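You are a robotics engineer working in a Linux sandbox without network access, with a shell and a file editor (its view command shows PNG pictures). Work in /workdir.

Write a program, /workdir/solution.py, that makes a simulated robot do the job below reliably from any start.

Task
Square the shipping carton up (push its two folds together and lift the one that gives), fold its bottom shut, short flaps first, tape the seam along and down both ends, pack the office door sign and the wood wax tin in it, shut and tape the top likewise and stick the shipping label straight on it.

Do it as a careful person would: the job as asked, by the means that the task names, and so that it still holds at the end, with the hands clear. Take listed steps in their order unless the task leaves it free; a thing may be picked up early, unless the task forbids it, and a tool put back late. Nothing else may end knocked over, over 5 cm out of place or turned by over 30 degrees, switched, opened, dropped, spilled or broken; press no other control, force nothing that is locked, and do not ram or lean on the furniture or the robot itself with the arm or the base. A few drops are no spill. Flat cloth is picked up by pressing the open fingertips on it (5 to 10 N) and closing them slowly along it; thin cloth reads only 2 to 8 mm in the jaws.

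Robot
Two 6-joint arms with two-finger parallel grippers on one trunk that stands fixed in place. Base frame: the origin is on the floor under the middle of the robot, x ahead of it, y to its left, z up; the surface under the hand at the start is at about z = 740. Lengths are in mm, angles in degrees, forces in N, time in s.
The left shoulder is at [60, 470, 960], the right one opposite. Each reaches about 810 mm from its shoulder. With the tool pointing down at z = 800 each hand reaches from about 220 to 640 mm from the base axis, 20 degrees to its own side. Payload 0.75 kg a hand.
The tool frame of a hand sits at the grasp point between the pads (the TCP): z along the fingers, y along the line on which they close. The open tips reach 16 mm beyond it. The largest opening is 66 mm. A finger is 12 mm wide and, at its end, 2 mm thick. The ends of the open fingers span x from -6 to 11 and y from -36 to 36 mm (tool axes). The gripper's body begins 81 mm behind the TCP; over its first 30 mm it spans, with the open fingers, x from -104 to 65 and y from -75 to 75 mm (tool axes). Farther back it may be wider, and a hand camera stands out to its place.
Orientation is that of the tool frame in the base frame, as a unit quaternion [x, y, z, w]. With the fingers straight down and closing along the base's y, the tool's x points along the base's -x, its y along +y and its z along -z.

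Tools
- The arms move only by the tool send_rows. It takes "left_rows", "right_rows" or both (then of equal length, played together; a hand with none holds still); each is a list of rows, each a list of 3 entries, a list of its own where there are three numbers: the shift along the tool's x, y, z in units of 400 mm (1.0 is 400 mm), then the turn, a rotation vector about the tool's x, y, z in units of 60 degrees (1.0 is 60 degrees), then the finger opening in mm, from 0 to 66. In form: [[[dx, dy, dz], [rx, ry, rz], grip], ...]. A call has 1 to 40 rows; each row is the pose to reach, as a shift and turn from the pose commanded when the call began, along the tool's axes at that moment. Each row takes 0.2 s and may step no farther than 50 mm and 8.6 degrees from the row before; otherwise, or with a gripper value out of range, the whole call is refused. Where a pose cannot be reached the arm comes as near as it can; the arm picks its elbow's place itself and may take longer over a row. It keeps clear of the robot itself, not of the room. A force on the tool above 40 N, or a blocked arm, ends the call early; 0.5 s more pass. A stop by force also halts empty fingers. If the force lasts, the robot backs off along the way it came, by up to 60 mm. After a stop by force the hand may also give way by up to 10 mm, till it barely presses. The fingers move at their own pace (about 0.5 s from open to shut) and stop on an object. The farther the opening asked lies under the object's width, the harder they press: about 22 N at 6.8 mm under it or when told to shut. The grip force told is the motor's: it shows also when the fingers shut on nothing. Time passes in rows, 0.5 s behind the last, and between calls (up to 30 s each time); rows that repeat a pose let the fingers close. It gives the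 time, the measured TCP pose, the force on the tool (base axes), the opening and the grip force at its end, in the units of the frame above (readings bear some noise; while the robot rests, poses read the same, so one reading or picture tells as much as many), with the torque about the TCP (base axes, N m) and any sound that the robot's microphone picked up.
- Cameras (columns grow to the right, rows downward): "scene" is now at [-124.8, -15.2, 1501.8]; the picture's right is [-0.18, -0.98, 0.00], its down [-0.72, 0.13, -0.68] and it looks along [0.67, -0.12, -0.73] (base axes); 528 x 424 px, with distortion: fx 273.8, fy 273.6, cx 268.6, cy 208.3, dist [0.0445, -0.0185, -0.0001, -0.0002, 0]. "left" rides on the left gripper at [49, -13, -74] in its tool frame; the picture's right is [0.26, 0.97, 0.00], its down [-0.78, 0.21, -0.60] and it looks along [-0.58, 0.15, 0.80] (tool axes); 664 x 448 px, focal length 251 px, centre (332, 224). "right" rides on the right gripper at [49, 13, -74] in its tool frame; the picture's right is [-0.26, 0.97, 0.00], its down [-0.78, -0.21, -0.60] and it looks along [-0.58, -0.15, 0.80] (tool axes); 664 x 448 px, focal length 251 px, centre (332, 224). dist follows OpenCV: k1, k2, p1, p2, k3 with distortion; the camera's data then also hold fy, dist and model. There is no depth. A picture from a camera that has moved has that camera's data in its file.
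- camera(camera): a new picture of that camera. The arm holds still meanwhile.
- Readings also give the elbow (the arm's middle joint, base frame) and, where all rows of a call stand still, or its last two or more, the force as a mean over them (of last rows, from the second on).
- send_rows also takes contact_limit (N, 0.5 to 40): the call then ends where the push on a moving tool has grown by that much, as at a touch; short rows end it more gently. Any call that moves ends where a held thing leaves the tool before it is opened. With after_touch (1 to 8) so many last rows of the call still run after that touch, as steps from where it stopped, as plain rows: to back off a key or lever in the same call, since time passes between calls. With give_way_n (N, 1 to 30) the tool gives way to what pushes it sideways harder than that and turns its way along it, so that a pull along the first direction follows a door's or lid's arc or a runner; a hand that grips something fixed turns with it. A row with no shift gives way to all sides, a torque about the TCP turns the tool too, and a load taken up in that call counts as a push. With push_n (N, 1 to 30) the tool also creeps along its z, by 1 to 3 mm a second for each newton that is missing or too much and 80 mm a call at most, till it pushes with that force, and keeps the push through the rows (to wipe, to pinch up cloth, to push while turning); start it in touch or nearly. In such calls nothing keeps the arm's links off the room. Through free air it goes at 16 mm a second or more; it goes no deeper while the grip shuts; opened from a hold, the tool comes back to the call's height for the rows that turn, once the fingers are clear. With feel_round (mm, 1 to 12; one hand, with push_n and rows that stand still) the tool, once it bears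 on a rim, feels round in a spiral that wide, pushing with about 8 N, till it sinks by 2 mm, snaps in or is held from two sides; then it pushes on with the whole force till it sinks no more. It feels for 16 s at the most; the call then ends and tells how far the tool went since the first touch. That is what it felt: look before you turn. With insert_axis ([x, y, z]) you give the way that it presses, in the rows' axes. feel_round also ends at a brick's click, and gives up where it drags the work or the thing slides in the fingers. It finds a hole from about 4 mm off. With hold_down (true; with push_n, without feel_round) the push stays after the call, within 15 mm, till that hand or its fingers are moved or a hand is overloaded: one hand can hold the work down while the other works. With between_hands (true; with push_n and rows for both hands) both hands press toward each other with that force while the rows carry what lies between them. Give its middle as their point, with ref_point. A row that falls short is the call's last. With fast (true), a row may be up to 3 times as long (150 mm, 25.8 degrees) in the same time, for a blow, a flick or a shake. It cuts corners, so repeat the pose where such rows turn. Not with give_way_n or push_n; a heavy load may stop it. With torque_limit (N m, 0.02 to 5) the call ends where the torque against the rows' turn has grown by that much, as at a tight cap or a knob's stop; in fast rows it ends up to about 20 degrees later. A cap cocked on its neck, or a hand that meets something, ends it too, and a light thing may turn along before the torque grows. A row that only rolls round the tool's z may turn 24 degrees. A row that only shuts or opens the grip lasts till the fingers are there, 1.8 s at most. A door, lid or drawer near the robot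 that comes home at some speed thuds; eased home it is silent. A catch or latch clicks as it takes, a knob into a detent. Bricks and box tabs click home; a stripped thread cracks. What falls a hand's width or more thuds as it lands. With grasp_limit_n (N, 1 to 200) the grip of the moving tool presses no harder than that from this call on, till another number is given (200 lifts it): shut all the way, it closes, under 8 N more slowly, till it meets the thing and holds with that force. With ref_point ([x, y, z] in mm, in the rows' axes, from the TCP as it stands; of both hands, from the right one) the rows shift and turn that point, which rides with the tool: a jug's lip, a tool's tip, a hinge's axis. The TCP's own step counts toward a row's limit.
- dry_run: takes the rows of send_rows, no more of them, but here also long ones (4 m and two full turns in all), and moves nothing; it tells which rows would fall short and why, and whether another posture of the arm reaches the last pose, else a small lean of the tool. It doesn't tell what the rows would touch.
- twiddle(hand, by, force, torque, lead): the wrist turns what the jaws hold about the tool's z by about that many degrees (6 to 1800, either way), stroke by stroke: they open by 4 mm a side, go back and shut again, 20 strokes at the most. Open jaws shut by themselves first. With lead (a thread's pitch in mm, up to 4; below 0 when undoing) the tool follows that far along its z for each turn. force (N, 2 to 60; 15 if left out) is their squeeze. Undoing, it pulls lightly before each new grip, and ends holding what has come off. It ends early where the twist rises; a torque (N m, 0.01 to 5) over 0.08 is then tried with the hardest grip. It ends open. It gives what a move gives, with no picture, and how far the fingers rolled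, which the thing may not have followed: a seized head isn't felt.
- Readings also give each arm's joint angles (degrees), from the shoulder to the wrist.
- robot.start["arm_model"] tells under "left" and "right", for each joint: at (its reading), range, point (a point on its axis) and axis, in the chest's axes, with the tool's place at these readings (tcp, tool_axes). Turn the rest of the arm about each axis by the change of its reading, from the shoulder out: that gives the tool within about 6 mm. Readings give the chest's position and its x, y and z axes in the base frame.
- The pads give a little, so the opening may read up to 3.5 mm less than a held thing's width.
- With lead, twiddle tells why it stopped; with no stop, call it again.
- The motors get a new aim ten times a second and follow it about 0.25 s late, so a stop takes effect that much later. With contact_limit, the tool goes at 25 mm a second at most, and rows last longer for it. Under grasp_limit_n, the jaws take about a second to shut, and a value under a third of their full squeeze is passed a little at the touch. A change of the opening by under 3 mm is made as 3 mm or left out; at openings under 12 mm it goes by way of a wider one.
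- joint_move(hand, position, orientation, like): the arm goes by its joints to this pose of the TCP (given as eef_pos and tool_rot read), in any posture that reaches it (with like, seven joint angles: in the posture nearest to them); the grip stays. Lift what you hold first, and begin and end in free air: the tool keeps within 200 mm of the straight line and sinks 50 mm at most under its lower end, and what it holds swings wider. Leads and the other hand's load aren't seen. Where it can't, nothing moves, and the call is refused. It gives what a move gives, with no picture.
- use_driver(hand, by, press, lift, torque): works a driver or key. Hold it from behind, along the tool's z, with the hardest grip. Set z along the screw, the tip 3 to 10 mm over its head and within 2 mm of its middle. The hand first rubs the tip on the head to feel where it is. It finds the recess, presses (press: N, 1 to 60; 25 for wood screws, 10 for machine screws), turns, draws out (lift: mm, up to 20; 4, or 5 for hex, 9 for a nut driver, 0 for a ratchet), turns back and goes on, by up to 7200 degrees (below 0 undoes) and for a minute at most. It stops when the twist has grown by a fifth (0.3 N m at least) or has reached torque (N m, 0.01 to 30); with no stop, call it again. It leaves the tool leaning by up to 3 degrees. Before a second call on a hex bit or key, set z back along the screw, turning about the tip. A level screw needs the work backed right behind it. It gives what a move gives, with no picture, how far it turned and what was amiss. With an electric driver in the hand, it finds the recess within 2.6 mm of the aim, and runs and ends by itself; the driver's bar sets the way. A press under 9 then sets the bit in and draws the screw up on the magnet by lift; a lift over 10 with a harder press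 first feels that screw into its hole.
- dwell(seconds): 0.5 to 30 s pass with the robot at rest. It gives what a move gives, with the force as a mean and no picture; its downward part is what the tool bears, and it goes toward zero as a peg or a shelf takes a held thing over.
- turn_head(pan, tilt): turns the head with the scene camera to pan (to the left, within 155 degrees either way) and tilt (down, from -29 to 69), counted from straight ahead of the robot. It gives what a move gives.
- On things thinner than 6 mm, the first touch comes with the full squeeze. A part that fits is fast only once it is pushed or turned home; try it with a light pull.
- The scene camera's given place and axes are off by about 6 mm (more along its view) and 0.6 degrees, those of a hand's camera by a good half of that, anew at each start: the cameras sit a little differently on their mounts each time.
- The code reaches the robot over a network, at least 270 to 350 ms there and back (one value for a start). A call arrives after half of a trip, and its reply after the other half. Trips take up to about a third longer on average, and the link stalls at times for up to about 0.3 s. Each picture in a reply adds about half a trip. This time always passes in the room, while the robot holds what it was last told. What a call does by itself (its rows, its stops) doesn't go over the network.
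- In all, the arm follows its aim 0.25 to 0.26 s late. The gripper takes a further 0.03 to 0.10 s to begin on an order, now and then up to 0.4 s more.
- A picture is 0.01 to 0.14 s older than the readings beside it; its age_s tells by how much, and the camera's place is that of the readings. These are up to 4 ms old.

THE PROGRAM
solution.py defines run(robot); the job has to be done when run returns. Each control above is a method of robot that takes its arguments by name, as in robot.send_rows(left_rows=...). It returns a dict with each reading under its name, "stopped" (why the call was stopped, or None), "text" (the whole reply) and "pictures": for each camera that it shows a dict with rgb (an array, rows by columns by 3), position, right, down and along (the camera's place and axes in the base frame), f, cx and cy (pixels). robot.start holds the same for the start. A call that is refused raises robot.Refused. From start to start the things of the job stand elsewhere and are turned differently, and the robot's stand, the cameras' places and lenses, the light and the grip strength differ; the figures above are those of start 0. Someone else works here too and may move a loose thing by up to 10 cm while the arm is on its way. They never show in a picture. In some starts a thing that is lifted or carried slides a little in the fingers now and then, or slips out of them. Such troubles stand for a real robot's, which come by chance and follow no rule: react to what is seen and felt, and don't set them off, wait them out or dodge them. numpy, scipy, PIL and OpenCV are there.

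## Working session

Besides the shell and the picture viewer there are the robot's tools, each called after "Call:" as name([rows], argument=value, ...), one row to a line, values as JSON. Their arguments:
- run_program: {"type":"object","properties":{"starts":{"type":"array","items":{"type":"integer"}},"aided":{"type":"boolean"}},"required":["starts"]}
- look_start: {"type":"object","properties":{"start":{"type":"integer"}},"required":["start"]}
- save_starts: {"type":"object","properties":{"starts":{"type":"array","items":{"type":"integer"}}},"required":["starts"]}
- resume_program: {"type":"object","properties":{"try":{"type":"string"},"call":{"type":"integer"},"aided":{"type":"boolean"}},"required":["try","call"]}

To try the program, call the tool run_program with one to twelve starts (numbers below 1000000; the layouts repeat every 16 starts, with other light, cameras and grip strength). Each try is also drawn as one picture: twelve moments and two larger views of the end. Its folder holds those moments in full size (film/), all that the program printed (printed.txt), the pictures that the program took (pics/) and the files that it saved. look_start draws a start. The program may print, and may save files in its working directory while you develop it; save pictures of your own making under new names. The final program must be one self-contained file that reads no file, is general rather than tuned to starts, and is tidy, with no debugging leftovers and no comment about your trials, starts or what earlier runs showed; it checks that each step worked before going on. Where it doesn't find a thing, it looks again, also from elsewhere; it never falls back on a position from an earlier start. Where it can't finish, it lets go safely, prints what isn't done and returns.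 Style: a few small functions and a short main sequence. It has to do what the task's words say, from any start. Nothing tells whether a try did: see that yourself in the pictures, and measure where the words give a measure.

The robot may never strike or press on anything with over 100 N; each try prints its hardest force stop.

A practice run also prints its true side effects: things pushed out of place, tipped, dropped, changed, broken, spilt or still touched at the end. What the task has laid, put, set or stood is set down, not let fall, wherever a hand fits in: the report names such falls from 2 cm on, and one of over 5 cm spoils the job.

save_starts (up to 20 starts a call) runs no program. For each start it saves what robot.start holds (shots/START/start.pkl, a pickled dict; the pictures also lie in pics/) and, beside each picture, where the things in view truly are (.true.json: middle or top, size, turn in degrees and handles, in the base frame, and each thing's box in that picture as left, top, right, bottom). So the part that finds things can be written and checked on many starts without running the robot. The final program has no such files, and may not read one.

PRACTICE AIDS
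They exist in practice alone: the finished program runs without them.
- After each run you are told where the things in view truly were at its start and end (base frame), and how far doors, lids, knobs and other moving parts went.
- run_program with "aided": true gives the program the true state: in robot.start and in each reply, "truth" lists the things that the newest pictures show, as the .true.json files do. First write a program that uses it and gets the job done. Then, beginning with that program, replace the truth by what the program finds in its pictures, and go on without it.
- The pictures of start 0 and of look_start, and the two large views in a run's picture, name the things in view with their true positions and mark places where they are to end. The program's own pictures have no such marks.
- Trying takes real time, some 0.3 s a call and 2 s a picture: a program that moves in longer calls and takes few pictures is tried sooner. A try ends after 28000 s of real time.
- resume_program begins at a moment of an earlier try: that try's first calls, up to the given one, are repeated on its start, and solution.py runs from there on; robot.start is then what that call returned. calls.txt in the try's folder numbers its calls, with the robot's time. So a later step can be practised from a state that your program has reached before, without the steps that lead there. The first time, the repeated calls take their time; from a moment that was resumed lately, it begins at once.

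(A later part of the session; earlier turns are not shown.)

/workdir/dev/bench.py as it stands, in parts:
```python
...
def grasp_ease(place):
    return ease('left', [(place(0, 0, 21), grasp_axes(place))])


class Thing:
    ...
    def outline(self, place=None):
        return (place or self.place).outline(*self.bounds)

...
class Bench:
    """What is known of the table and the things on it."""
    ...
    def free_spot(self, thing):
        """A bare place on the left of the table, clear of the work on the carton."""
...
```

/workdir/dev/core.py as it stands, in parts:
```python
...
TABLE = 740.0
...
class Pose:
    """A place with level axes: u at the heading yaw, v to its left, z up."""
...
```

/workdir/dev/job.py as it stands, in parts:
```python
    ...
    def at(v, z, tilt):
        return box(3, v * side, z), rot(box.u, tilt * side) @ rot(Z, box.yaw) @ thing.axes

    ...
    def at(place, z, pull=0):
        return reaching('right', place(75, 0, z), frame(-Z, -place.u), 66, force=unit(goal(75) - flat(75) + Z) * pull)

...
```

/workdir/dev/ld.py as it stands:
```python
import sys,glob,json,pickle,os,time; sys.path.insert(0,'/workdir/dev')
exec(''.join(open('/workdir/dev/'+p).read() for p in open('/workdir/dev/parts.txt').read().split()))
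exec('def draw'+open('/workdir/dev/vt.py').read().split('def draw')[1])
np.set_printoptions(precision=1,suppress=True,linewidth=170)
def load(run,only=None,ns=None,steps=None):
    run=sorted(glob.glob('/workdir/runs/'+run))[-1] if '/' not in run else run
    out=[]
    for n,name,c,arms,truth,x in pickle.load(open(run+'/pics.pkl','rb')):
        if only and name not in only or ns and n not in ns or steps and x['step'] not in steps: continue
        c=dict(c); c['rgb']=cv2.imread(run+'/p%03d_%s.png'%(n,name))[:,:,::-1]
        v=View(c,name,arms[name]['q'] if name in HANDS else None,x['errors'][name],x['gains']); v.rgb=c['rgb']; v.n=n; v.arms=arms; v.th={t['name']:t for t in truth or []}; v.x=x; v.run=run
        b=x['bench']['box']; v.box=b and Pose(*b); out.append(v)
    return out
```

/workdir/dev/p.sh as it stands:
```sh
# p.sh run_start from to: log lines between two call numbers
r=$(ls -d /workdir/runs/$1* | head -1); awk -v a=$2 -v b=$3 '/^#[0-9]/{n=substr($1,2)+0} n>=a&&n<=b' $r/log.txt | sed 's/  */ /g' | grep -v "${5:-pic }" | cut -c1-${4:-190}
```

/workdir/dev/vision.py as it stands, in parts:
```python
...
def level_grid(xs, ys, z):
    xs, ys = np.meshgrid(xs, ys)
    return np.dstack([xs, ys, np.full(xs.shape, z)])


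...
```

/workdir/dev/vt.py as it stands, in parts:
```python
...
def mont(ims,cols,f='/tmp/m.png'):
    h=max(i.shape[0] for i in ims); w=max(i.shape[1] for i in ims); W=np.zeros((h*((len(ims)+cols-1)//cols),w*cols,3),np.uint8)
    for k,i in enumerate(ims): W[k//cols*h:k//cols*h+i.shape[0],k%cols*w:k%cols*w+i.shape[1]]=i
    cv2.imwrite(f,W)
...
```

View /workdir/runs/066_start15/film.png

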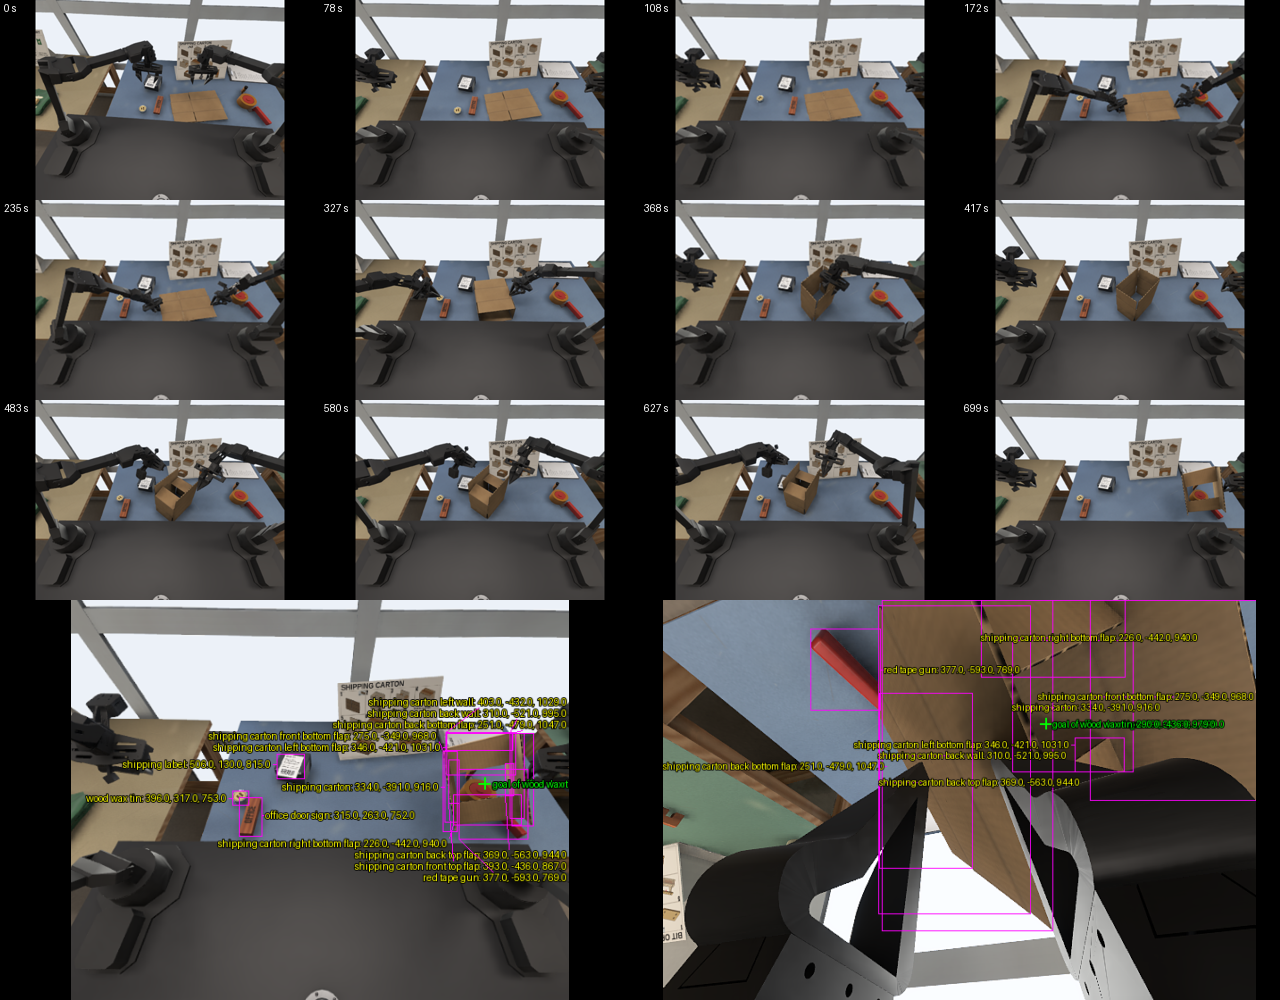

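```bash
cd /workdir; sed -n 258,283p dev/old/job.py; grep -n "def pushing" -A10 dev/old/*.py | cut -c1-170; grep -n "def tip_at" -A6 dev/old/*.py| cut -c1-170; grep -l "short" runs/0[45]*/log.txt runs/0[45]*/printed.txt 2>/dev/null | tr '\n' ' '; grep -n "fold_short_flaps\|shut_long_flaps\|spread_flaps" dev/old/*.py | cut -c1-200
```

```text
    bot.settle('left', tolerance=3, tries=1)
    bot.picture('scene'); bot.picture('left')
    bot.move(left=[(box(3, 14 * side, -15), rot(box.u, 8 * side) @ level), (box(3, 31 * side, -45), tilted)], step=8, turn=3)
    bot.picture('left')
    bot.touch('left', (box(3, 31 * side, -82), tilted), 6)
    bot.picture('scene'); bot.picture('left'); P_(T('office door sign'), T('wood wax tin'))
    bot.move(left=(None, None, width + 9), hold=2)
    bot.move(left=[(box(3, 24 * side, -35), tilted), (box(3, 0, 20), level), (box(3, 0, 130), level)], step=12, turn=4)
    bot.picture('left'); P_(T('office door sign'), T('wood wax tin'))


def carry(bot, box, goal):
    """Moves the open carton by its short flaps."""
    def at(place, z, grip):
        return {h: (place(109 * MIRROR[h], 0, z), frame(-Z, -place.u * MIRROR[h]), grip) for h in HANDS}

    bot.fly(**at(box, 120, 56))
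    bot.move(**at(box, 46, 56))
    bot.settle(*HANDS, tolerance=4, tries=1)
    bot.move(**at(box, 46, 0), hold=3)
    bot.move(**together(*[at(box.toward(goal, t), 62, 0) for t in (0, .33, .67, 1)]), step=12, turn=4)
    bot.move(**at(goal, 43, 0), step=5)
    bot.move(**at(goal, 43, 40), hold=2)
    bot.move(**at(goal, 120, 40))


dev/old/motion.py:184:def pushing(hand, tip, R, force, grip=None):
dev/old/motion.py-185-    """The waypoint at which the fingertips, standing at tip, exert that force."""
dev/old/motion.py-186-    return *loaded(hand, tip - TIP * R[:, 2], R, (force, tip)), grip
dev/old/motion.py:180:def tip_at(p, R, grip=None):
dev/old/motion.py-181-    return p - TIP * R[:, 2], R, grip
dev/old/motion.py-182-
dev/old/motion.py-183-
dev/old/motion.py-184-def pushing(hand, tip, R, force, grip=None):
dev/old/motion.py-185-    """The waypoint at which the fingertips, standing at tip, exert that force."""
dev/old/motion.py-186-    return *loaded(hand, tip - TIP * R[:, 2], R, (force, tip)), grip
dev/old/job.py:234:def spread_flaps(bot, box):
dev/old/job.py:284:def fold_short_flaps(bot, box):
dev/old/job.py:299:def shut_long_flaps(bot, box):
```

```bash
cd /workdir; for r in runs/0[345]*; do f=$r/log.txt; [ -f $f ] || f=$r/printed.txt; echo "$r $(grep -c 'lbf=1[2-5][0-9]' $f) $(grep -c 'ltf=1[2-5][0-9]' $f) $(grep -c 'fbf=[89][0-9]' $f)"; done | awk '$2+$3+$4>0' | tr '\n' ';'
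```

```text
runs/030_start9 9 0 0;runs/031_start9 0 0 6;runs/032_start9 0 0 25;runs/033_start9 0 0 4;runs/035_start9 0 0 24;runs/037_start9 0 0 19;runs/038_start9 0 0 18;runs/039_start9 0 0 28;runs/040_start9 0 0 30;runs/043_start9 0 0 7;runs/044_start9 0 0 22;runs/045_start9 0 0 21;runs/046_start9 0 0 29;runs/047_start9 0 0 13;runs/048_start9 0 0 21;runs/049_start9 0 0 30;runs/050_start9 0 0 22;runs/051_start9 0 0 25;runs/052_start9 0 2 35;runs/053_start9 0 0 31;runs/054_start9 0 0 18;runs/055_start9 0 7 17;runs/056_start9 0 1 21;runs/057_start9 0 0 30;runs/058_start9 0 0 68;runs/059_start9 0 0 9;
```

```bash
cd /workdir; sed -n 205,243p dev/old/job.py; f=runs/030_start9/log.txt; [ -f $f ] || f=runs/030_start9/printed.txt; sed 's/  */ /g' $f | grep -v "^ *!" | cut -c1-230 | head -50
```

```text
    P_(options)
    flips = {h: max(options, key=lambda f: options[f][h]) for h in HANDS}
    bot.fly(**at(box, angle, z + 70, 50))
    bot.move(**at(box, angle, z, 50))
    bot.settle(*HANDS, tolerance=4, tries=1)
    bot.move(**at(box, angle, z, 0), hold=3)
    bot.move(**path((box, angle, z + 10, 0), (goal, 90, z + 10, 0)), step=10, turn=4)
    for a in np.arange(110, over + 1, 10):
        bot.move(**at(goal, a, z + 10, 0), turn=4)
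    bot.picture('scene')
    bot.move(**path(*[(goal, a, z + 10, 0) for a in np.linspace(over, 90, 8)], (goal, 90, z, 0)), step=5, turn=4)
    bot.move(**at(goal, 90, z, 40), hold=2)
    bot.move(**at(goal, 90, z + 70, 40))


def leaning(box, hand, lean):
    """Tool axes that lean back along the carton toward the hand's side, closing across it, camera up."""
    return frame(-Z * cos(lean) - box.u * MIRROR[hand] * sin(lean), box.v * MIRROR[hand])


def on_long_flaps(box, angle, side, radius=58, push=0):
    """Both hands' shut fingertips on the outside (side 1) or inside (-1) of the long flaps, folded in by that angle."""
    v, z = 75 - radius * sin(angle) + 6 * side * cos(angle), radius * cos(angle) + 5 * side * sin(angle)
    lean, apart = (np.interp(v, (20, 35, 65), values) for values in ((42, 35, 25), (12, 0, -10)))
    force = (box.v * cos(min(angle, 90)), Z * sin(min(angle, 90)))
    return {h: pushing(h, box(apart * MIRROR[h], -v * MIRROR[h], z - 4), leaning(box, h, lean),
                       (force[0] * MIRROR[h] - force[1]) * push * side, 0) for h in HANDS}


def spread_flaps(bot, box):
    """Bends the long flaps outward, so that a hand fits in between."""
    bot.fly(**on_long_flaps(box, 8, -1, 140))
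    bot.move(**on_long_flaps(box, 18, -1, 55))
    bot.settle(*HANDS, tolerance=4, tries=1)
    for a in (-20, -45, -70):
        bot.move(**together(*[on_long_flaps(box, k, -1, 52, 4) for k in (a + 15, a)]), step=8)
    bot.picture('scene')
    bot.move(**together(on_long_flaps(box, -30, -1, 60), on_long_flaps(box, 0, -1, 80), on_long_flaps(box, 0, -1, 170)), step=15)

#129 248s L[292 -6 971] e[-3 0 11][-1 0 1] F[-1 1 2] w0.0 R[ 399 -110 963] e[ 3 -6 3][0 0 0] F[5 2 1] w0.0 Bbf=-1 Btf=-6 Bw=90 C[398, 1, 866] y136 t90 fbf=-1 lbf=48 ltf=9 lw=90 rbf=55 rw=90
#130 250s L[292 -9 937] e[-2 -3 18][-2 -1 0] F[-1 0 9] w0.0 R[ 399 -112 932] e[ 4 -8 13][ 0 -1 0] F[2 0 0] w0.0 Bbf=-1 Btf=-6 Bw=91 C[398, 1, 866] y136 t90 fbf=-1 lbf=86 ltf=9 lw=89 rbf=75 rw=89
 tips [array([-69. , -4.1, 7.8]), array([78.8, -3. , 2.7])]
#131 252s L[290 -5 912] e[-1 -2 13][-2 -1 0] F[ 1 -4 3] w0.0 R[ 400 -111 919] e[ 1 -4 20][ 1 -2 0] F[1 0 7] w0.0 Bbf=-1 Btf=-6 Bw=91 C[399, 2, 866] y136 t90 fbf=-1 ftf=2 lbf=111 ltf=9 lw=89 rbf=105 rw=89
 tips [array([-73.6, -2.3, -17.2]), array([ 78.7, -1. , -10.4])]
#132 253s L[287 1 895] e[-1 0 7][-1 0 0] F[ 3 -5 4] w0.0 R[ 403 -112 910] e[ 0 -1 22][ 1 -2 0] F[0 1 6] w0.0 Bbf=-1 Btf=-7 Bw=91 C[400, 3, 866] y136 t90 fbf=-1 ftf=2 lbf=129 ltf=9 lw=89 rbf=129 rw=89
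 tips [array([-80.1, -0.6, -34.7]), array([ 81.3, 0. , -20. ])]
#133 254s L[285 6 883] e[2 1 4][-1 0 0] F[ 3 -7 2] w0.0 R[ 401 -112 899] e[-5 2 19][ 1 -1 0] F[-1 3 4] w0.0 Bbf=-1 Btf=-7 Bw=91 C[400, 3, 866] y136 t90 fbf=-1 ftf=2 lbf=140 ltf=9 lw=89 rbf=143 rw=89
 tips [array([-85.6, 1.9, -46.3]), array([ 80.6, -1.6, -30.9])]
#134 256s L[283 8 881] e[5 0 7][-2 -1 1] F[ 5 -8 4] w0.0 R[ 404 -114 892] e[-7 5 18][ 1 -1 1] F[-2 2 4] w0.0 Btf=-7 Bw=91 C[400, 3, 866] y136 t90 fbf=-1 ftf=2 lbf=150 ltf=9 lw=89 rbf=147 rw=89
 tips [array([-87.9, 2.6, -48.8]), array([ 83.7, -1.2, -37.7])]
#135 257s L[281 11 880] e[ 7 -2 13][-2 -1 1] F[ 7 -9 6] w0.0 R[ 407 -115 889] e[-9 8 21][ 2 -2 1] F[-3 2 8] w0.0 Btf=-7 Bw=93 C[400, 4, 866] y137 t90 ftf=2 lbf=156 ltf=9 lw=87 rbf=149 rw=87
 tips [array([-91.3, 2.9, -49.4]), array([ 85.6, 0.6, -40.5])]
#136 pic scene Btf=-7 Bw=93 C[400, 4, 866] y137 t90 ftf=2 lbf=156 ltf=9 lw=87 rbf=149 rw=87
#137 pic left Btf=-7 Bw=93 C[400, 4, 866] y137 t90 ftf=2 lbf=156 ltf=9 lw=87 rbf=149 rw=87
#138 260s L[286 3 995] e[-1 3 6][-1 0 1] F[-4 6 -2] w0.0 R[ 403 -118 987] e[ 0 -7 -2][0 0 0] F[ 0 0 -2] w0.0 Btf=-6 Bw=88 C[395, 5, 866] y137 t90 ftf=1 lbf=88 ltf=9 lw=92 rbf=86 rw=92
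#140 pic scene Btf=-6 Bw=88 C[395, 5, 866] y137 t90 ftf=1 lbf=88 ltf=9 lw=92 rbf=86 rw=92
#141 267s L[291 -7 930] e[-3 0 11][-1 0 0] F[ 0 -1 2] w0.0 R[ 399 -111 934] e[ 4 -7 15][ 1 -1 0] F[0 0 1] w0.0 Btf=-6 Bw=88 C[395, 5, 866] y137 t90 ftf=1 lbf=88 ltf=9 lw=92 rbf=86 rw=92
#142 269s L[287 2 889] e[0 1 2][-1 0 0] F[ 3 -6 1] w0.0 R[ 402 -112 906] e[-1 -2 19][ 1 -2 0] F[-1 0 5] w0.0 Btf=-6 Bw=88 C[395, 6, 866] y137 t90 ftf=1 lbf=132 ltf=9 lw=92 rbf=134 rw=92
#143 270s L[281 11 880] e[ 7 -2 13][-3 -1 1] F[ 6 -8 7] w0.0 R[ 407 -115 889] e[-9 8 22][ 2 -1 1] F[-2 3 9] w0.0 Bbf=1 Btf=-6 Bw=90 C[396, 7, 866] y137 t90 ftf=2 lbf=156 ltf=9 lw=90 rbf=148 rw=90
 tips [array([-91.2, 2.7, -49.3]), array([ 86.1, 0.3, -40.5])]
Bbf=2 Btf=-6 Bw=90 C[396, 7, 866] y137 t90 ftf=2 lbf=156 ltf=9 lw=90 rbf=149 rw=90
#145 293s L[286 4 995] e[-1 3 6][-1 0 1] F[-2 5 -2] w0.0 R[ 403 -117 987] e[ 1 -6 -2][0 0 0] F[ 0 0 -2] w0.0 Bbf=1 Btf=-6 Bw=88 C[394, 5, 866] y137 t90 ftf=1 lbf=95 ltf=9 lw=92 rbf=89 rw=92
#147 pic scene Bbf=1 Btf=-6 Bw=88 C[394, 5, 866] y137 t90 ftf=1 lbf=95 ltf=9 lw=92 rbf=89 rw=92
```

```bash
cd /workdir; f=runs/058_start9/log.txt; [ -f $f ] || f=runs/058_start9/printed.txt; sed 's/  */ /g' $f | grep -v "^ *!" | cut -c1-250 | grep -n "ftf=[1-9][0-9]\|Btf=[1-9][0-9]\|fbf=[1-7][0-9]" | head -12;  f=runs/032_start9/log.txt; [ -f $f ] || f=runs/032_start9/printed.txt; sed 's/  */ /g' $f | grep -v "^ *!" | cut -c1-250 | head -24; grep -n "site\|SITE" dev/old/*.py | cut -c1-200 | head
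```

```text
5:#360 784s L[404 -27 909] e[ 9 9 -7][1 0 1] F[-1 6 0] w0.0 R[ 297 -143 911] e[-4 -4 -7][-1 1 0] F[-4 -5 0] w0.0 Bbf=90 Btf=10 Bw=92 C[304, -140, 792] y139 t90 fbf=90 ftf=8 lbf=90 ltf=92 lw=88 rtf=89 rw=88
6:#361 786s L[391 -38 904] e[18 14 -6][2 0 2] F[2 7 0] w0.0 R[ 309 -128 908] e[-7 -3 -7][-1 1 1] F[-6 -6 1] w0.0 Bbf=90 Btf=25 Bw=92 C[306, -138, 792] y140 t90 fbf=90 ftf=21 lbf=90 ltf=92 lw=88 rtf=89 rw=88
7:#362 788s L[381 -47 894] e[22 9 -3][ 0 -1 2] F[ 7 -2 5] w0.0 R[ 322 -116 900] e[-11 3 -3][-1 1 1] F[-7 -4 6] w0.0 Bbf=90 Btf=41 Bw=92 C[306, -138, 792] y140 t90 fbf=90 ftf=39 lbf=90 ltf=92 lw=88 rtf=89 rw=88
8:#363 789s L[365 -49 875] e[17 6 -3][0 0 2] F[ 5 -1 4] w0.0 R[ 341 -114 882] e[-7 1 -2][0 1 1] F[-5 -4 6] w0.0 Bbf=90 Btf=62 Bw=92 C[307, -138, 792] y140 t90 fbf=90 ftf=64 lbf=90 ltf=92 lw=88 rtf=89 rw=88
9:#364 792s L[361 -51 855] e[13 5 7][ 0 -1 1] F[2 2 7] w0.0 R[ 349 -109 859] e[-11 2 11][0 2 2] F[-10 -12 22] w0.0 Bbf=90 Btf=85 Bw=92 C[308, -137, 792] y140 t90 fbf=90 ftf=90 lbf=90 ltf=92 lw=88 rtf=91 rw=88
10:#365 pic scene Bbf=90 Btf=85 Bw=92 C[308, -137, 792] y140 t90 fbf=90 ftf=90 lbf=90 ltf=92 lw=88 rtf=91 rw=88
11:#366 795s L[325 -33 861] e[19 7 -5][ 1 -1 2] F[ 7 -2 3] w44.8 Bbf=90 Btf=77 Bw=92 C[310, -135, 792] y141 t90 fbf=90 ftf=90 lbf=90 ltf=92 lw=88 rtf=91 rw=88
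12:#367 796s L[311 -38 861] e[ 5 2 -5][1 1 1] F[3 0 2] w44.5 Bbf=90 Btf=81 Bw=92 C[310, -135, 792] y141 t90 fbf=90 ftf=90 lbf=90 ltf=92 lw=88 rtf=91 rw=88
13:#368 798s L[304 -42 865] e[-1 -3 -1][0 0 0] F[ 4 -3 0] w44.5 Bbf=90 Btf=78 Bw=92 C[310, -135, 792] y141 t90 fbf=90 ftf=90 lbf=90 ltf=92 lw=88 rtf=91 rw=88
14:#369 pic left Bbf=90 Btf=78 Bw=92 C[310, -135, 792] y141 t90 fbf=90 ftf=90 lbf=90 ltf=92 lw=88 rtf=91 rw=88
15:#370 800s L[294 -40 851] e[ -7 -13 22][-2 -1 -1] F[3 0 9] w44.1 Bbf=90 Btf=90 Bw=92 C[310, -135, 792] y141 t90 fbf=90 ftf=90 lbf=90 ltf=92 lw=88 rtf=91 rw=88
16:#371 802s R[ 404 -170 962] e[ -4 2 -18][-1 2 1] F[ 0 1 -2] w0.0 Bbf=90 Btf=90 Bw=92 C[310, -135, 792] y141 t90 fbf=90 ftf=90 lbf=90 ltf=92 lw=88 rtf=91 rw=88
[40, 33, 26, 31, 47, 41, 33, 46]
#163 326s R[ 477 -387 909] e[-2 4 0][1 1 1] F[4 0 0] w55.5 Bbf=87 Bw=92 C[389, 4, 866] y143 t90 fbf=81 ftf=-4 lbf=95 ltf=9 lw=88 rbf=90 rw=88
#164 328s R[ 435 -477 879] e[-1 4 3][1 1 1] F[ 2 0 -1] w55.5 Bbf=87 Bw=92 C[389, 4, 866] y143 t90 fbf=81 ftf=-4 lbf=95 ltf=9 lw=88 rbf=90 rw=88
#165 330s R[ 436 -479 804] e[-1 3 8][1 0 1] F[ 0 0 -1] w55.5 Bbf=87 Bw=92 C[389, 4, 866] y143 t90 fbf=81 ftf=-4 lbf=95 ltf=9 lw=88 rbf=90 rw=88
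#166 331s R[ 434 -481 795] e[-2 1 -1][1 0 0] F[-1 -1 2] w55.5 Bbf=87 Bw=92 C[389, 4, 866] y143 t90 fbf=81 ftf=-4 lbf=95 ltf=9 lw=88 rbf=90 rw=88
#167 332s R[ 436 -485 795] e[ 0 -3 -1][ 0 0 -1] F[-1 0 1] w55.5 Bbf=87 Bw=92 C[389, 4, 866] y143 t90 fbf=81 ftf=-4 lbf=95 ltf=9 lw=88 rbf=90 rw=88
#168 333s R[ 435 -482 794] e[-2 0 -2][0 0 0] F[-2 -1 0] w55.5 Bbf=87 Bw=92 C[389, 4, 866] y143 t90 fbf=81 ftf=-4 lbf=95 ltf=9 lw=88 rbf=90 rw=88
#169 334s R[ 435 -482 766] e[-2 0 0][0 1 0] F[-1 0 2] w55.5 Bbf=87 Bw=92 C[389, 4, 866] y143 t90 fbf=81 ftf=-4 lbf=95 ltf=9 lw=88 rbf=90 rw=88
#170 336s R[ 436 -482 767] e[-1 0 1][0 1 0] F[-3 0 3] w22.0 Bbf=87 Bw=92 C[389, 4, 866] y143 t90 fbf=81 ftf=-4 lbf=95 ltf=9 lw=88 rbf=90 rw=88
#171 341s R[ 438 -482 1049] e[ 2 0 -17][0 3 1] F[ 0 0 -7] w22.0 Bbf=87 Bw=92 C[389, 4, 866] y143 t90 G[479, -454, 1034] y12 t22 fbf=81 ftf=-4 lbf=95 ltf=9 lw=88 rbf=90 rw=88
#172 pic scene Bbf=87 Bw=92 C[389, 4, 866] y143 t90 G[479, -454, 1035] y12 t22 fbf=81 ftf=-4 lbf=95 lw=88 rbf=90 rw=88
 roller(model) [ 481.1 -166.2 115.4] C_err [ 3.1 2. -13.3] H_err [ 7.6 1.2 13.7] []
#173 346s R[ 503 -366 1105] e[ 1 -3 -14][-1 2 0] F[-3 -1 -6] w22.0 Bbf=87 Bw=92 C[389, 4, 866] y143 t90 G[496, -330, 1070] y77 t56 fbf=81 ftf=-4 lbf=95 lw=88 rbf=90 rw=88
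#174 351s R[ 525 -221 1151] e[ 5 -3 -17][-1 2 0] F[-4 -1 -6] w22.0 Bbf=87 Bw=92 C[389, 4, 866] y143 t90 G[533, -226, 1102] y84 t100 fbf=81 ftf=-4 lbf=95 lw=88 rbf=90 rw=88
#175 352s R[ 522 -186 1160] e[ 5 -3 -18][-2 2 0] F[-4 -2 -5] w22.0 Bbf=87 Bw=92 C[389, 4, 866] y143 t90 G[541, -196, 1114] y40 t104 fbf=81 ftf=-4 lbf=95 lw=88 rbf=90 rw=88
#176 354s R[ 530 -193 1039] e[ 2 -1 -8][-1 1 1] F[ 1 0 -2] w22.0 Bbf=87 Bw=92 C[389, 4, 866] y143 t90 G[540, -193, 991] y89 t105 fbf=81 ftf=-4 lbf=95 lw=88 rbf=90 rw=88
#177 355s R[ 529 -193 1039] e[ 1 0 -9][-1 1 0] F[ 1 0 -4] w22.0 Bbf=87 Bw=92 C[389, 4, 866] y143 t90 G[539, -192, 990] y90 t105 fbf=81 ftf=-4 lbf=95 lw=88 rbf=90 rw=88
#178 356s R[ 531 -193 1039] e[ 3 0 -8][0 1 0] F[ 4 2 -4] w22.0 Bbf=87 Bw=92 C[389, 4, 866] y143 t90 G[541, -192, 991] y89 t105 fbf=81 ftf=-4 lbf=95 lw=88 rbf=90 rw=88
#179 357s R[ 529 -193 1046] e[ 1 -1 -1][0 1 0] F[ 5 2 -5] w22.0 Bbf=87 Bw=92 C[389, 4, 866] y143 t90 G[539, -193, 997] y88 t105 fbf=81 ftf=-4 lbf=95 lw=88 rbf=90 rw=88
#180 pic right Bbf=87 Bw=92 C[389, 4, 866] y143 t90 G[539, -193, 999] y88 t105 fbf=81 ftf=-4 lbf=95 lw=88 rbf=90 rw=88
#181 pic scene Bbf=87 Bw=92 C[389, 4, 866] y143 t90 G[539, -193, 999] y88 t105 fbf=81 ftf=-4 lbf=95 lw=88 rbf=90 rw=88
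 roller(model) [166.5 -1.9 -50.8] C_err [ 1.4 -0.9 -9.6] H_err [ 4.6 -0.2 16.4] []
#182 361s R[ 492 -168 1051] e[ 9 -10 4][-1 -1 -1] F[ 8 -2 -4] w22.0 Bbf=87 Bw=92 C[389, 4, 866] y143 t90 G[504, -170, 1003] y82 t106 fbf=81 ftf=-4 lbf=95 lw=88 rbf=90 rw=88
 roller(model) [127. -1.8 -47.8] C_err [ 2.3 0.5 -9.1] H_err [ 6.3 0.8 16.8] []
```

```bash
cd /workdir; for s in 0 2 10 13 15; do echo "## $s"; awk '/^=== 3/{f=1} /^=== 4/{f=0} f' runs/066_start$s/log.txt | grep -E "CARTON|TROUBLE|square_up.*STOP" | sed 's/  */ /g; s/ lw=2//; s/ err.*//; s/CARTON//; s/lying//' | cut -c1-150 | uniq | tr '\n' ';' | cut -c1-900; echo; done; sh dev/p.sh 066_start0 46 80 150 | grep -B9 -A1 STOP
```

```text
## 0
   0.96 [495 -171 -121 2] ;   0.64 [311 -31 -91 2] ;   0.38 [307 -54 -90 85];   0.49 [467 -76 -180 28];*** TROUBLE the carton has been moved;   0.47 [479 48 -168 30] C[323 38 742] y-77 t0 lw=85;*** TROUBLE the flap was missed;   0.30 [345 0 -167 85] C[323 38 742] y-77 t0 lw=67;   0.69 [318 32 -78 68] C[323 38 742] y-77 t0 lw=67;  inverted 0.72 [343 -80 -41 75 -1 1 1 -2];

## 2
   0.91 [361 -154 -75 2];   0.75 [336 -193 -83 2];   0.72 [335 -196 -83 2];   0.71 [334 -197 -83 2];   0.71 [333 -197 -83 2];   0.71 [333 -198 -83 2];   0.70 [332 -199 -83 2];*** TROUBLE the carton does not stand up;   0.71 [332 -199 -83 2];   0.70 [331 -200 -83 2];   0.70 [330 -200 -83 2];   0.68 [325 -199 -85 2];   0.69 [337 -200 -87 2];*** TROUBLE the carton does not stand up;   0.69 [337 -212 -86 2];   0.68 [333 -201 -88 2];   0.69 [340 -198 -91 2];   0.68 [340 -198 -91 2];   0.68 [339 -199 -91 2];   0.68 [339 -210 -90 2];*** TROUBLE the carton does not stand up;   0.63 [341 -223 -91 84];  inverted 0.59 [355 -87 -40 78 -4 0 1 0];

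## 10
   0.85 [507 -147 -128 2] ;   0.70 [422 -84 -113 2] ;   0.66 [405 -76 -106 2] ;   0.65 [398 -72 -104 2] ;   0.63 [391 -69 -101 3] ;   0.63 [388 -72 -101 3] ;   0.62 [389 -72 -99 3] ;   0.64 [386 -83 -98 3] ;*** TROUBLE the carton does not stand up;   0.62 [383 -87 -97 82] C[376 -102 742] y-97 t0;  inverted 0.68 [369 -98 -41 76 -3 0 1 -1];

## 13
   0.84 [472 -148 -76 2];   1.00 [477 -88 -89 2];   0.66 [418 -88 -85 3];   0.49 [422 -127 -83 87] C[419 -126 742] y-83 t0;  inverted 0.56 [418 -105 -41 79 -2 0 0 0];

## 15
   0.83 [338 -138 -80 2];   0.73 [325 -121 -83 2];#96 181s square_up L[296 -2 749] e[5 -8 12] F[0 2 5] w0 R[339 -360 884] e[0 0 -1] F[1 0 2] w14 STOP row 15 (right hand): the arm was blocked; the comm;   0.73 [327 -91 -82 2];#124 241s square_up L[298 28 749] e[4 -8 10] F[-2 3 5] w0 R[343 -331 881] e[0 0 -1] F[0 -3 2] w14 STOP row 15 (right hand): the arm was blocked; the c;   0.75 [329 -61 -82 2];   0.63 [335 -78 -82 86] C[339 -82 742] y-81 t0;  inverted 0.71 [355 -106 -42 75 -2 1 1 0];
```

```bash
cd /workdir; sh dev/p.sh 066_start15 87 98 190; grep -B12 -A2 -m1 TROUBLE runs/066_start0/log.txt | sed 's/  */ /g' | grep -v "pic " | cut -c1-150;  sh dev/p.sh 066_start0 126 160 150 | grep -v "back_off"
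```

```text
#88 162s square_up L[280 16 771] e[-3 4 -7] F[0 2 2] w0 R[336 -415 777] e[-1 -1 -1] F[0 0 1] w14 C[329 -125 742] y-83 t0 lw=2
#89 164s square_up L[281 15 773] e[-2 3 -6] F[-2 3 1] w0 C[329 -125 742] y-83 t0 lw=2
#90 164s square_up L[284 14 774] e[1 2 -5] F[-1 0 -1] w0 C[329 -125 742] y-83 t0 lw=2
#91 167s touch_table L[283 10 751] e[-1 -2 13] F[-1 2 2] w0 STOP row 2 (left hand): the force on the tool changed by as much C[329 -125 742] y-83 t0 lw=2
#92 169s touch_table R[335 -415 760] e[-2 -1 0] F[-1 1 3] w13 STOP row 2 (right hand): the force on the tool changed by as muc C[329 -125 742] y-83 t0 lw=2
#93 172s square_up L[292 -10 751] e[5 6 16] F[-5 14 12] w0 R[330 -388 764] e[3 -9 -1] F[2 -7 1] w15 C[332 -129 742] y-83 t0 lw=2
#94 175s square_up R[331 -387 788] e[9 -20 -3] F[3 -13 -2] w16 C[333 -129 749] y-83 t4 lw=2
#95 177s square_up R[332 -383 820] e[7 -20 -4] F[1 -14 -1] w16 C[333 -128 758] y-83 t9 lw=2
#96 181s square_up L[296 -2 749] e[5 -8 12] F[0 2 5] w0 R[339 -360 884] e[0 0 -1] F[1 0 2] w14 STOP row 15 (right hand): the arm was blocked; the commanded pos C[337 -120 761] y-82 t10 lw=2
#97 186s square_up R[306 -239 904] e[-4 -3 -4] F[-2 -2 0] w14 C[337 -122 742] y-82 t0 lw=2
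#98 189s square_up R[311 -235 874] e[2 1 -35] F[0 0 2] w14 C[337 -122 742] y-82 t0 lw=2
 SIGHT door sign left 0.86 [354 55 87] err [-4.7 -5.4 -0.4]
#71 148s pick_up L[351 62 787] e[-4 8 -8] F[-4 4 1] w66 lw=2
#72 149s pick_up L[354 55 792] e[0 0 -3] F[-2 3 0] w66 lw=2
#73 150s pick_up L[354 55 792] e[-1 0 -3] F[-2 2 -1] w66 lw=2
#74 151s pick_up L[356 53 793] e[2 -2 -2] F[2 -1 -1] w66 lw=2
#75 152s pick_up L[358 49 767] e[4 -5 6] F[-1 1 2] w66 lw=2
#76 154s pick_up L[358 49 767] e[3 -6 6] F[0 1 4] w44 lw=2
#77 156s pick_up L[353 54 809] e[-2 -1 -12] F[1 0 -3] w44 lw=2
#78 160s make_room L[388 311 826] e[2 -9 5] F[4 -2 -3] w44 
#79 161s set_down L[389 311 795] e[3 -9 10] F[0 0 1] w44 
#80 162s set_down L[390 312 793] e[4 -8 8] F[-1 -6 12] w44 
#81 164s set_down L[394 312 785] e[1 0 5] F[0 0 3] w44 STOP row 5 (left hand): the force on the tool passed its limit a 
*** TROUBLE stopped in row 5 (left hand): the force on the tool passed its limit at 48 N (the readings are from after the stop); the commanded pose is
#82 169s back_off L[382 314 1024] e[-3 2 -6] F[0 -1 -3] w44 
#83 170s back_off R[228 -491 1067] e[-2 -1 -3] F[-1 0 -1] w30 
#126 257s square_up L[290 108 776] e[2 2 -3] F[2 0 2] w0 R[282 -323 776] e[0 0 -2] F[-1 0 1] w14 lw=2
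#127 258s square_up L[287 105 775] e[-1 0 -3] F[0 -1 1] w0 lw=2
#128 259s square_up L[286 107 774] e[-2 2 -5] F[1 -2 -2] w0 R[280 -323 776] e[-2 0 -2] F[-1 0 0] w14 lw=2
#129 262s touch_table L[286 107 754] e[-2 1 6] F[1 -2 2] w0 STOP row 2 (left hand): the force on the tool changed by as much lw=2
#130 264s touch_table R[279 -323 759] e[-4 0 3] F[0 0 5] w13 STOP row 2 (right hand): the force on the tool changed by as muc lw=2
#131 266s square_up L[294 87 753] e[7 11 8] F[-5 15 16] w0 R[273 -296 767] e[-7 -3 -1] F[-1 -1 -1] w14 lw=2
#132 270s square_up R[275 -292 794] e[4 -14 -3] F[4 -13 -2] w16 lw=12
#133 272s square_up R[268 -282 824] e[-4 -10 -4] F[0 -10 0] w15 lw=24
#134 276s square_up L[292 90 752] e[4 3 6] F[1 3 1] w0 R[268 -207 898] e[-5 -6 -2] F[-2 -4 -1] w14 lw=66
#135 279s square_up R[270 -149 912] e[-4 -6 1] F[-1 -4 2] w14 lw=89
#136 282s square_up R[270 -140 911] e[-3 2 0] F[-2 -3 13] w12 lw=93
#137 288s square_up L[285 283 969] e[-5 -3 4] F[1 0 -2] w0 lw=93
#138 293s square_up R[270 -51 870] e[-4 -4 -8] F[-2 -1 3] w13 lw=135
#141 299s square_up R[269 -146 910] e[-6 9 -1] F[0 2 9] w12 C[313 -50 742] y-90 t0 lw=98
#144 302s square_up R[269 -177 928] e[-6 -1 -17] F[0 1 -2] w24 C[313 -50 742] y-90 t0 lw=86
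#147 304s square_up R[269 -180 987] e[-5 -4 -18] F[0 0 -2] w24 C[313 -50 742] y-90 t0 lw=85
#150 309s carton L[241 432 1063] e[1 2 -7] F[0 0 -2] w0 R[228 -490 1063] e[-2 0 -7] F[1 0 -4] w24 C[313 -50 742] y-90 t0
 CARTON lying 0.38 [307 -54 -90 85] err [-7 -4 0] C[313 -50 742] y-90 t0
 CARTON lying 0.49 [467 -76 -180 28] err [153 -26 90] C[313 -50 742] y-90 t0
#153 319s drag R[389 -84 826] e[-2 -9 -10] F[-3 -5 1] w66 C[323 37 742] y-77 t0 lw=101
*** TROUBLE the carton has been moved
#159 334s withdraw L[240 429 1068] e[0 -1 -2] F[0 -1 1] w30 R[230 -490 1068] e[0 0 -2] F[2 0 2] w66 C[323 38 742] y-77 t0 lw=85
 CARTON lying 0.47 [479 48 -168 30] C[323 38 742] y-77 t0 lw=85
 ! every row is in reach
```

```bash
cd /workdir; sh dev/p.sh 066_start0 46 70 110 xxx | grep "SIGHT\|pic\|set_down" | tr '\n' ';' | cut -c1-1200; cd dev; cat > t3.py <<'E'
from ld import *
ims=[]
for v in load('066_start0',ns=[66,67,68,151],only=['scene']):
    xs, ys = np.arange(150, 750, 2), np.arange(-500, 600, 2)
    g=level_grid(xs,ys,TABLE); 
    a=np.dstack([v.at(v.rgb[...,k],g) for k in (2,1,0)]); b=np.dstack([v.at(v.table,g)*255,v.at(v.colours['card'][1],g)*255,v.at(v.colours['card'][1],g)*255])
    ims+=[np.ascontiguousarray(i.transpose(1,0,2)[::-1,::-1]).astype(np.uint8) for i in (a,b)]; print(v.n)
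mont(ims[-4:],2)
E
python3 t3.py
```

```text
#47 pic scene; SIGHT door sign scene 0.79 [355 53 87] err [-3.8 -6.7 0.5]; SIGHT wax tin scene 0.86 [349 203 0] err [-3.8 -6.3 -0. ]; SIGHT tape gun scene 0.80 [434 -521 5] err [-9.4 -7.5 -0.3]; SIGHT label scene 0.84 [558 54 14] err [-4.1 -8.4 -0.1];#48 pic scene; SIGHT door sign scene 0.79 [355 53 87] err [-3.8 -6.7 0.4];#49 pic scene; SIGHT wax tin scene 0.86 [349 203 0] err [-3.7 -6.3 -0. ];#50 pic scene;#52 pic left; SIGHT wax tin left 0.92 [348 205 0] err [-5.2 -4.4 -0. ];#53 116s pick_up L[343 212 789] e[-5 7 -6] F[-2 2 1] w66 C[501 -162 742] y-120 t0 lw=2;#54 117s pick_up L[348 204 792] e[0 0 -3] F[-2 2 2] w66 C[501 -162 742] y-120 t0 lw=2;#55 118s pick_up L[349 202 793] e[2 -2 -2] F[2 -1 -1] w66 C[501 -162 742] y-120 t0 lw=2;#56 120s pick_up L[349 202 794] e[2 -2 -1] F[3 -2 -2] w66 C[501 -162 742] y-120 t0 lw=2;#57 121s pick_up L[351 202 769] e[3 -3 8] F[0 0 1] w66 C[501 -162 742] y-120 t0 lw=2;#58 123s pick_up L[351 201 769] e[3 -4 8] F[0 1 4] w53 C[501 -162 742] y-120 t0 lw=2;#59 125s pick_up L[343 206 816] e[-4 2 -5] F[-1 1 -3] w53 C[501 -162 742] y-120 t0 lw=2;#61 128s set_down L[389 314 792] e[3 -6 7] F[1 -1 1] w52 C[501 -162 742] y-120 t0;#62 130s set_down L[385 321 
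67
68
151
```

View /tmp/m.png

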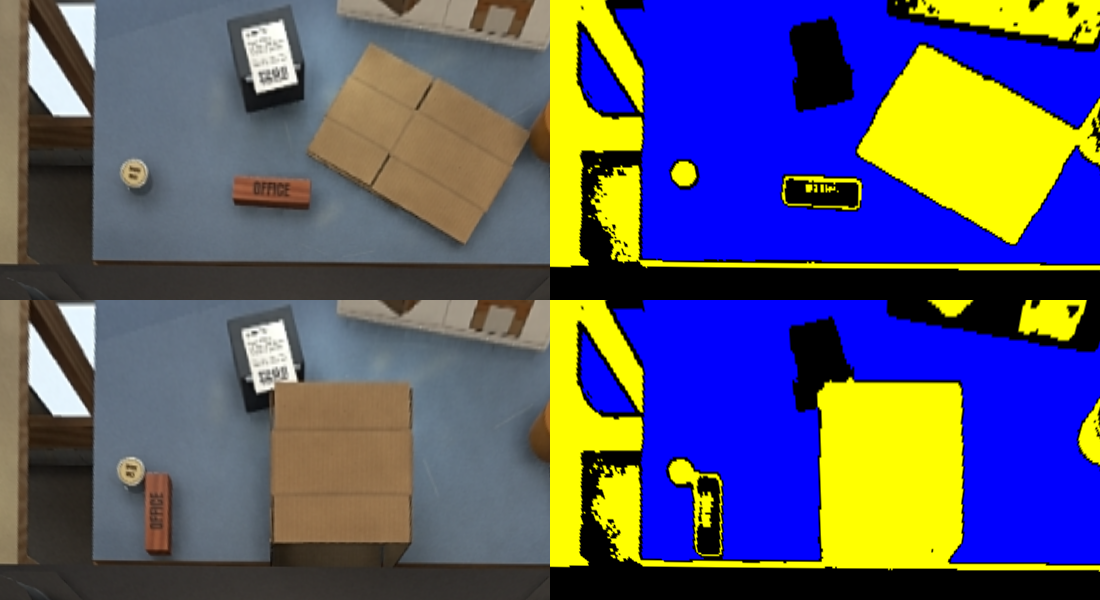

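```bash
cd /workdir/dev; cat > t3.py <<'E'
from ld import *
v,=load('066_start0',ns=[68]); b=Bench(type('B',(),dict(view=lambda s,n:v))()); b.edge=v.x['bench']['edge']
print(b.edge,b.free_spot(b.sign).values)
xs, ys = np.arange(150, 750, 4), np.arange(150, 600, 4)
bare = v.at(v.table, level_grid(xs, ys, TABLE)) > .5
room = cv2.distanceTransform(cv2.medianBlur(bare.astype(np.uint8), 3), cv2.DIST_L2, 3) * 4
for y in (280,320,360):
  o=[]
  for x in range(50,260,40):
    s=Pose(b.edge+x,y,0); cells = ((b.sign.outline(s)[:, :2] - 150) / 4).round().astype(int); o.append((int(s.o[0]),int(room[cells[:,1],cells[:,0]].min()),int(grasp_ease(s))))
  print(y,o)
E
python3 t3.py
```

```text
226.0 [386. 320.   0.]
280 [(276, 0, 8), (316, 0, 9), (356, 0, 11), (396, 0, 14), (436, 0, 17), (476, 0, 21)]
320 [(276, 0, 4), (316, 0, 5), (356, 0, 8), (396, 0, 11), (436, 0, 14), (476, 0, 19)]
360 [(276, 0, 0), (316, 0, 2), (356, 0, 4), (396, 0, 8), (436, 0, 12), (476, 0, 16)]
```

```bash
cd /workdir/dev; cat >> t3.py <<'E'
print(bare.shape,bare.mean(),room.max(),cells[:5],b.sign.outline(s)[:3]); print(room[::8,::10].astype(int))
E
python3 t3.py | tail -24
```

```text
320 [(276, 0, 4), (316, 0, 5), (356, 0, 8), (396, 0, 11), (436, 0, 14), (476, 0, 19)]
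360 [(276, 0, 0), (316, 0, 2), (356, 0, 4), (396, 0, 8), (436, 0, 12), (476, 0, 16)]
(113, 150) 0.5379941002949853 275.32098 [[63 47]
 [66 47]
 [70 47]
 [73 47]
 [76 47]] [[401.  337.  740. ]
 [414.6 337.  740. ]
 [428.3 337.  740. ]]
[[  0   0   3  42  80 118 145 153 170 187 203 224 255 272 262]
 [  0   0   3  42  80 118 114 123 139 156 175 209 224 241 231]
 [  0   0   3  42  80  98  84  92 109 125 157 187 194 210 200]
 [  0   0   0  38  76  68  53  62  78 106 144 156 163 180 170]
 [  0   0   0  38  75  42  22  31  54  92 127 126 133 149 139]
 [  0   0   3  42  62  24   0   5  41  79  97  95 102 119 109]
 [  0   0   3  42  58  20   0   0  38  68  66  64  72  88  78]
 [  0   0   3  39  38  38  18  24  38  38  36  34  41  58  48]
 [  0   0   0  11   7  11   9  11   7   7   5   3  10  31  26]
 [  0   0   0   0   0   0   0   0   0   0   0   0   0   3  21]
 [  0   0   0   0   0   0   0   0   0   0  21   0   0   0   0]
 [  0   0   0   0   0   0   0   0   0   0  16  27   5   0   0]
 [  0   0   0   0   0   0   0   0   0   0   0   3   3   3   0]
 [  0   0   0   0   0   0   0   0   0   0   0   0   0   0   0]
 [  0   0   0   0   0   0   0   0   0   0   0   0   0   0   0]]
```

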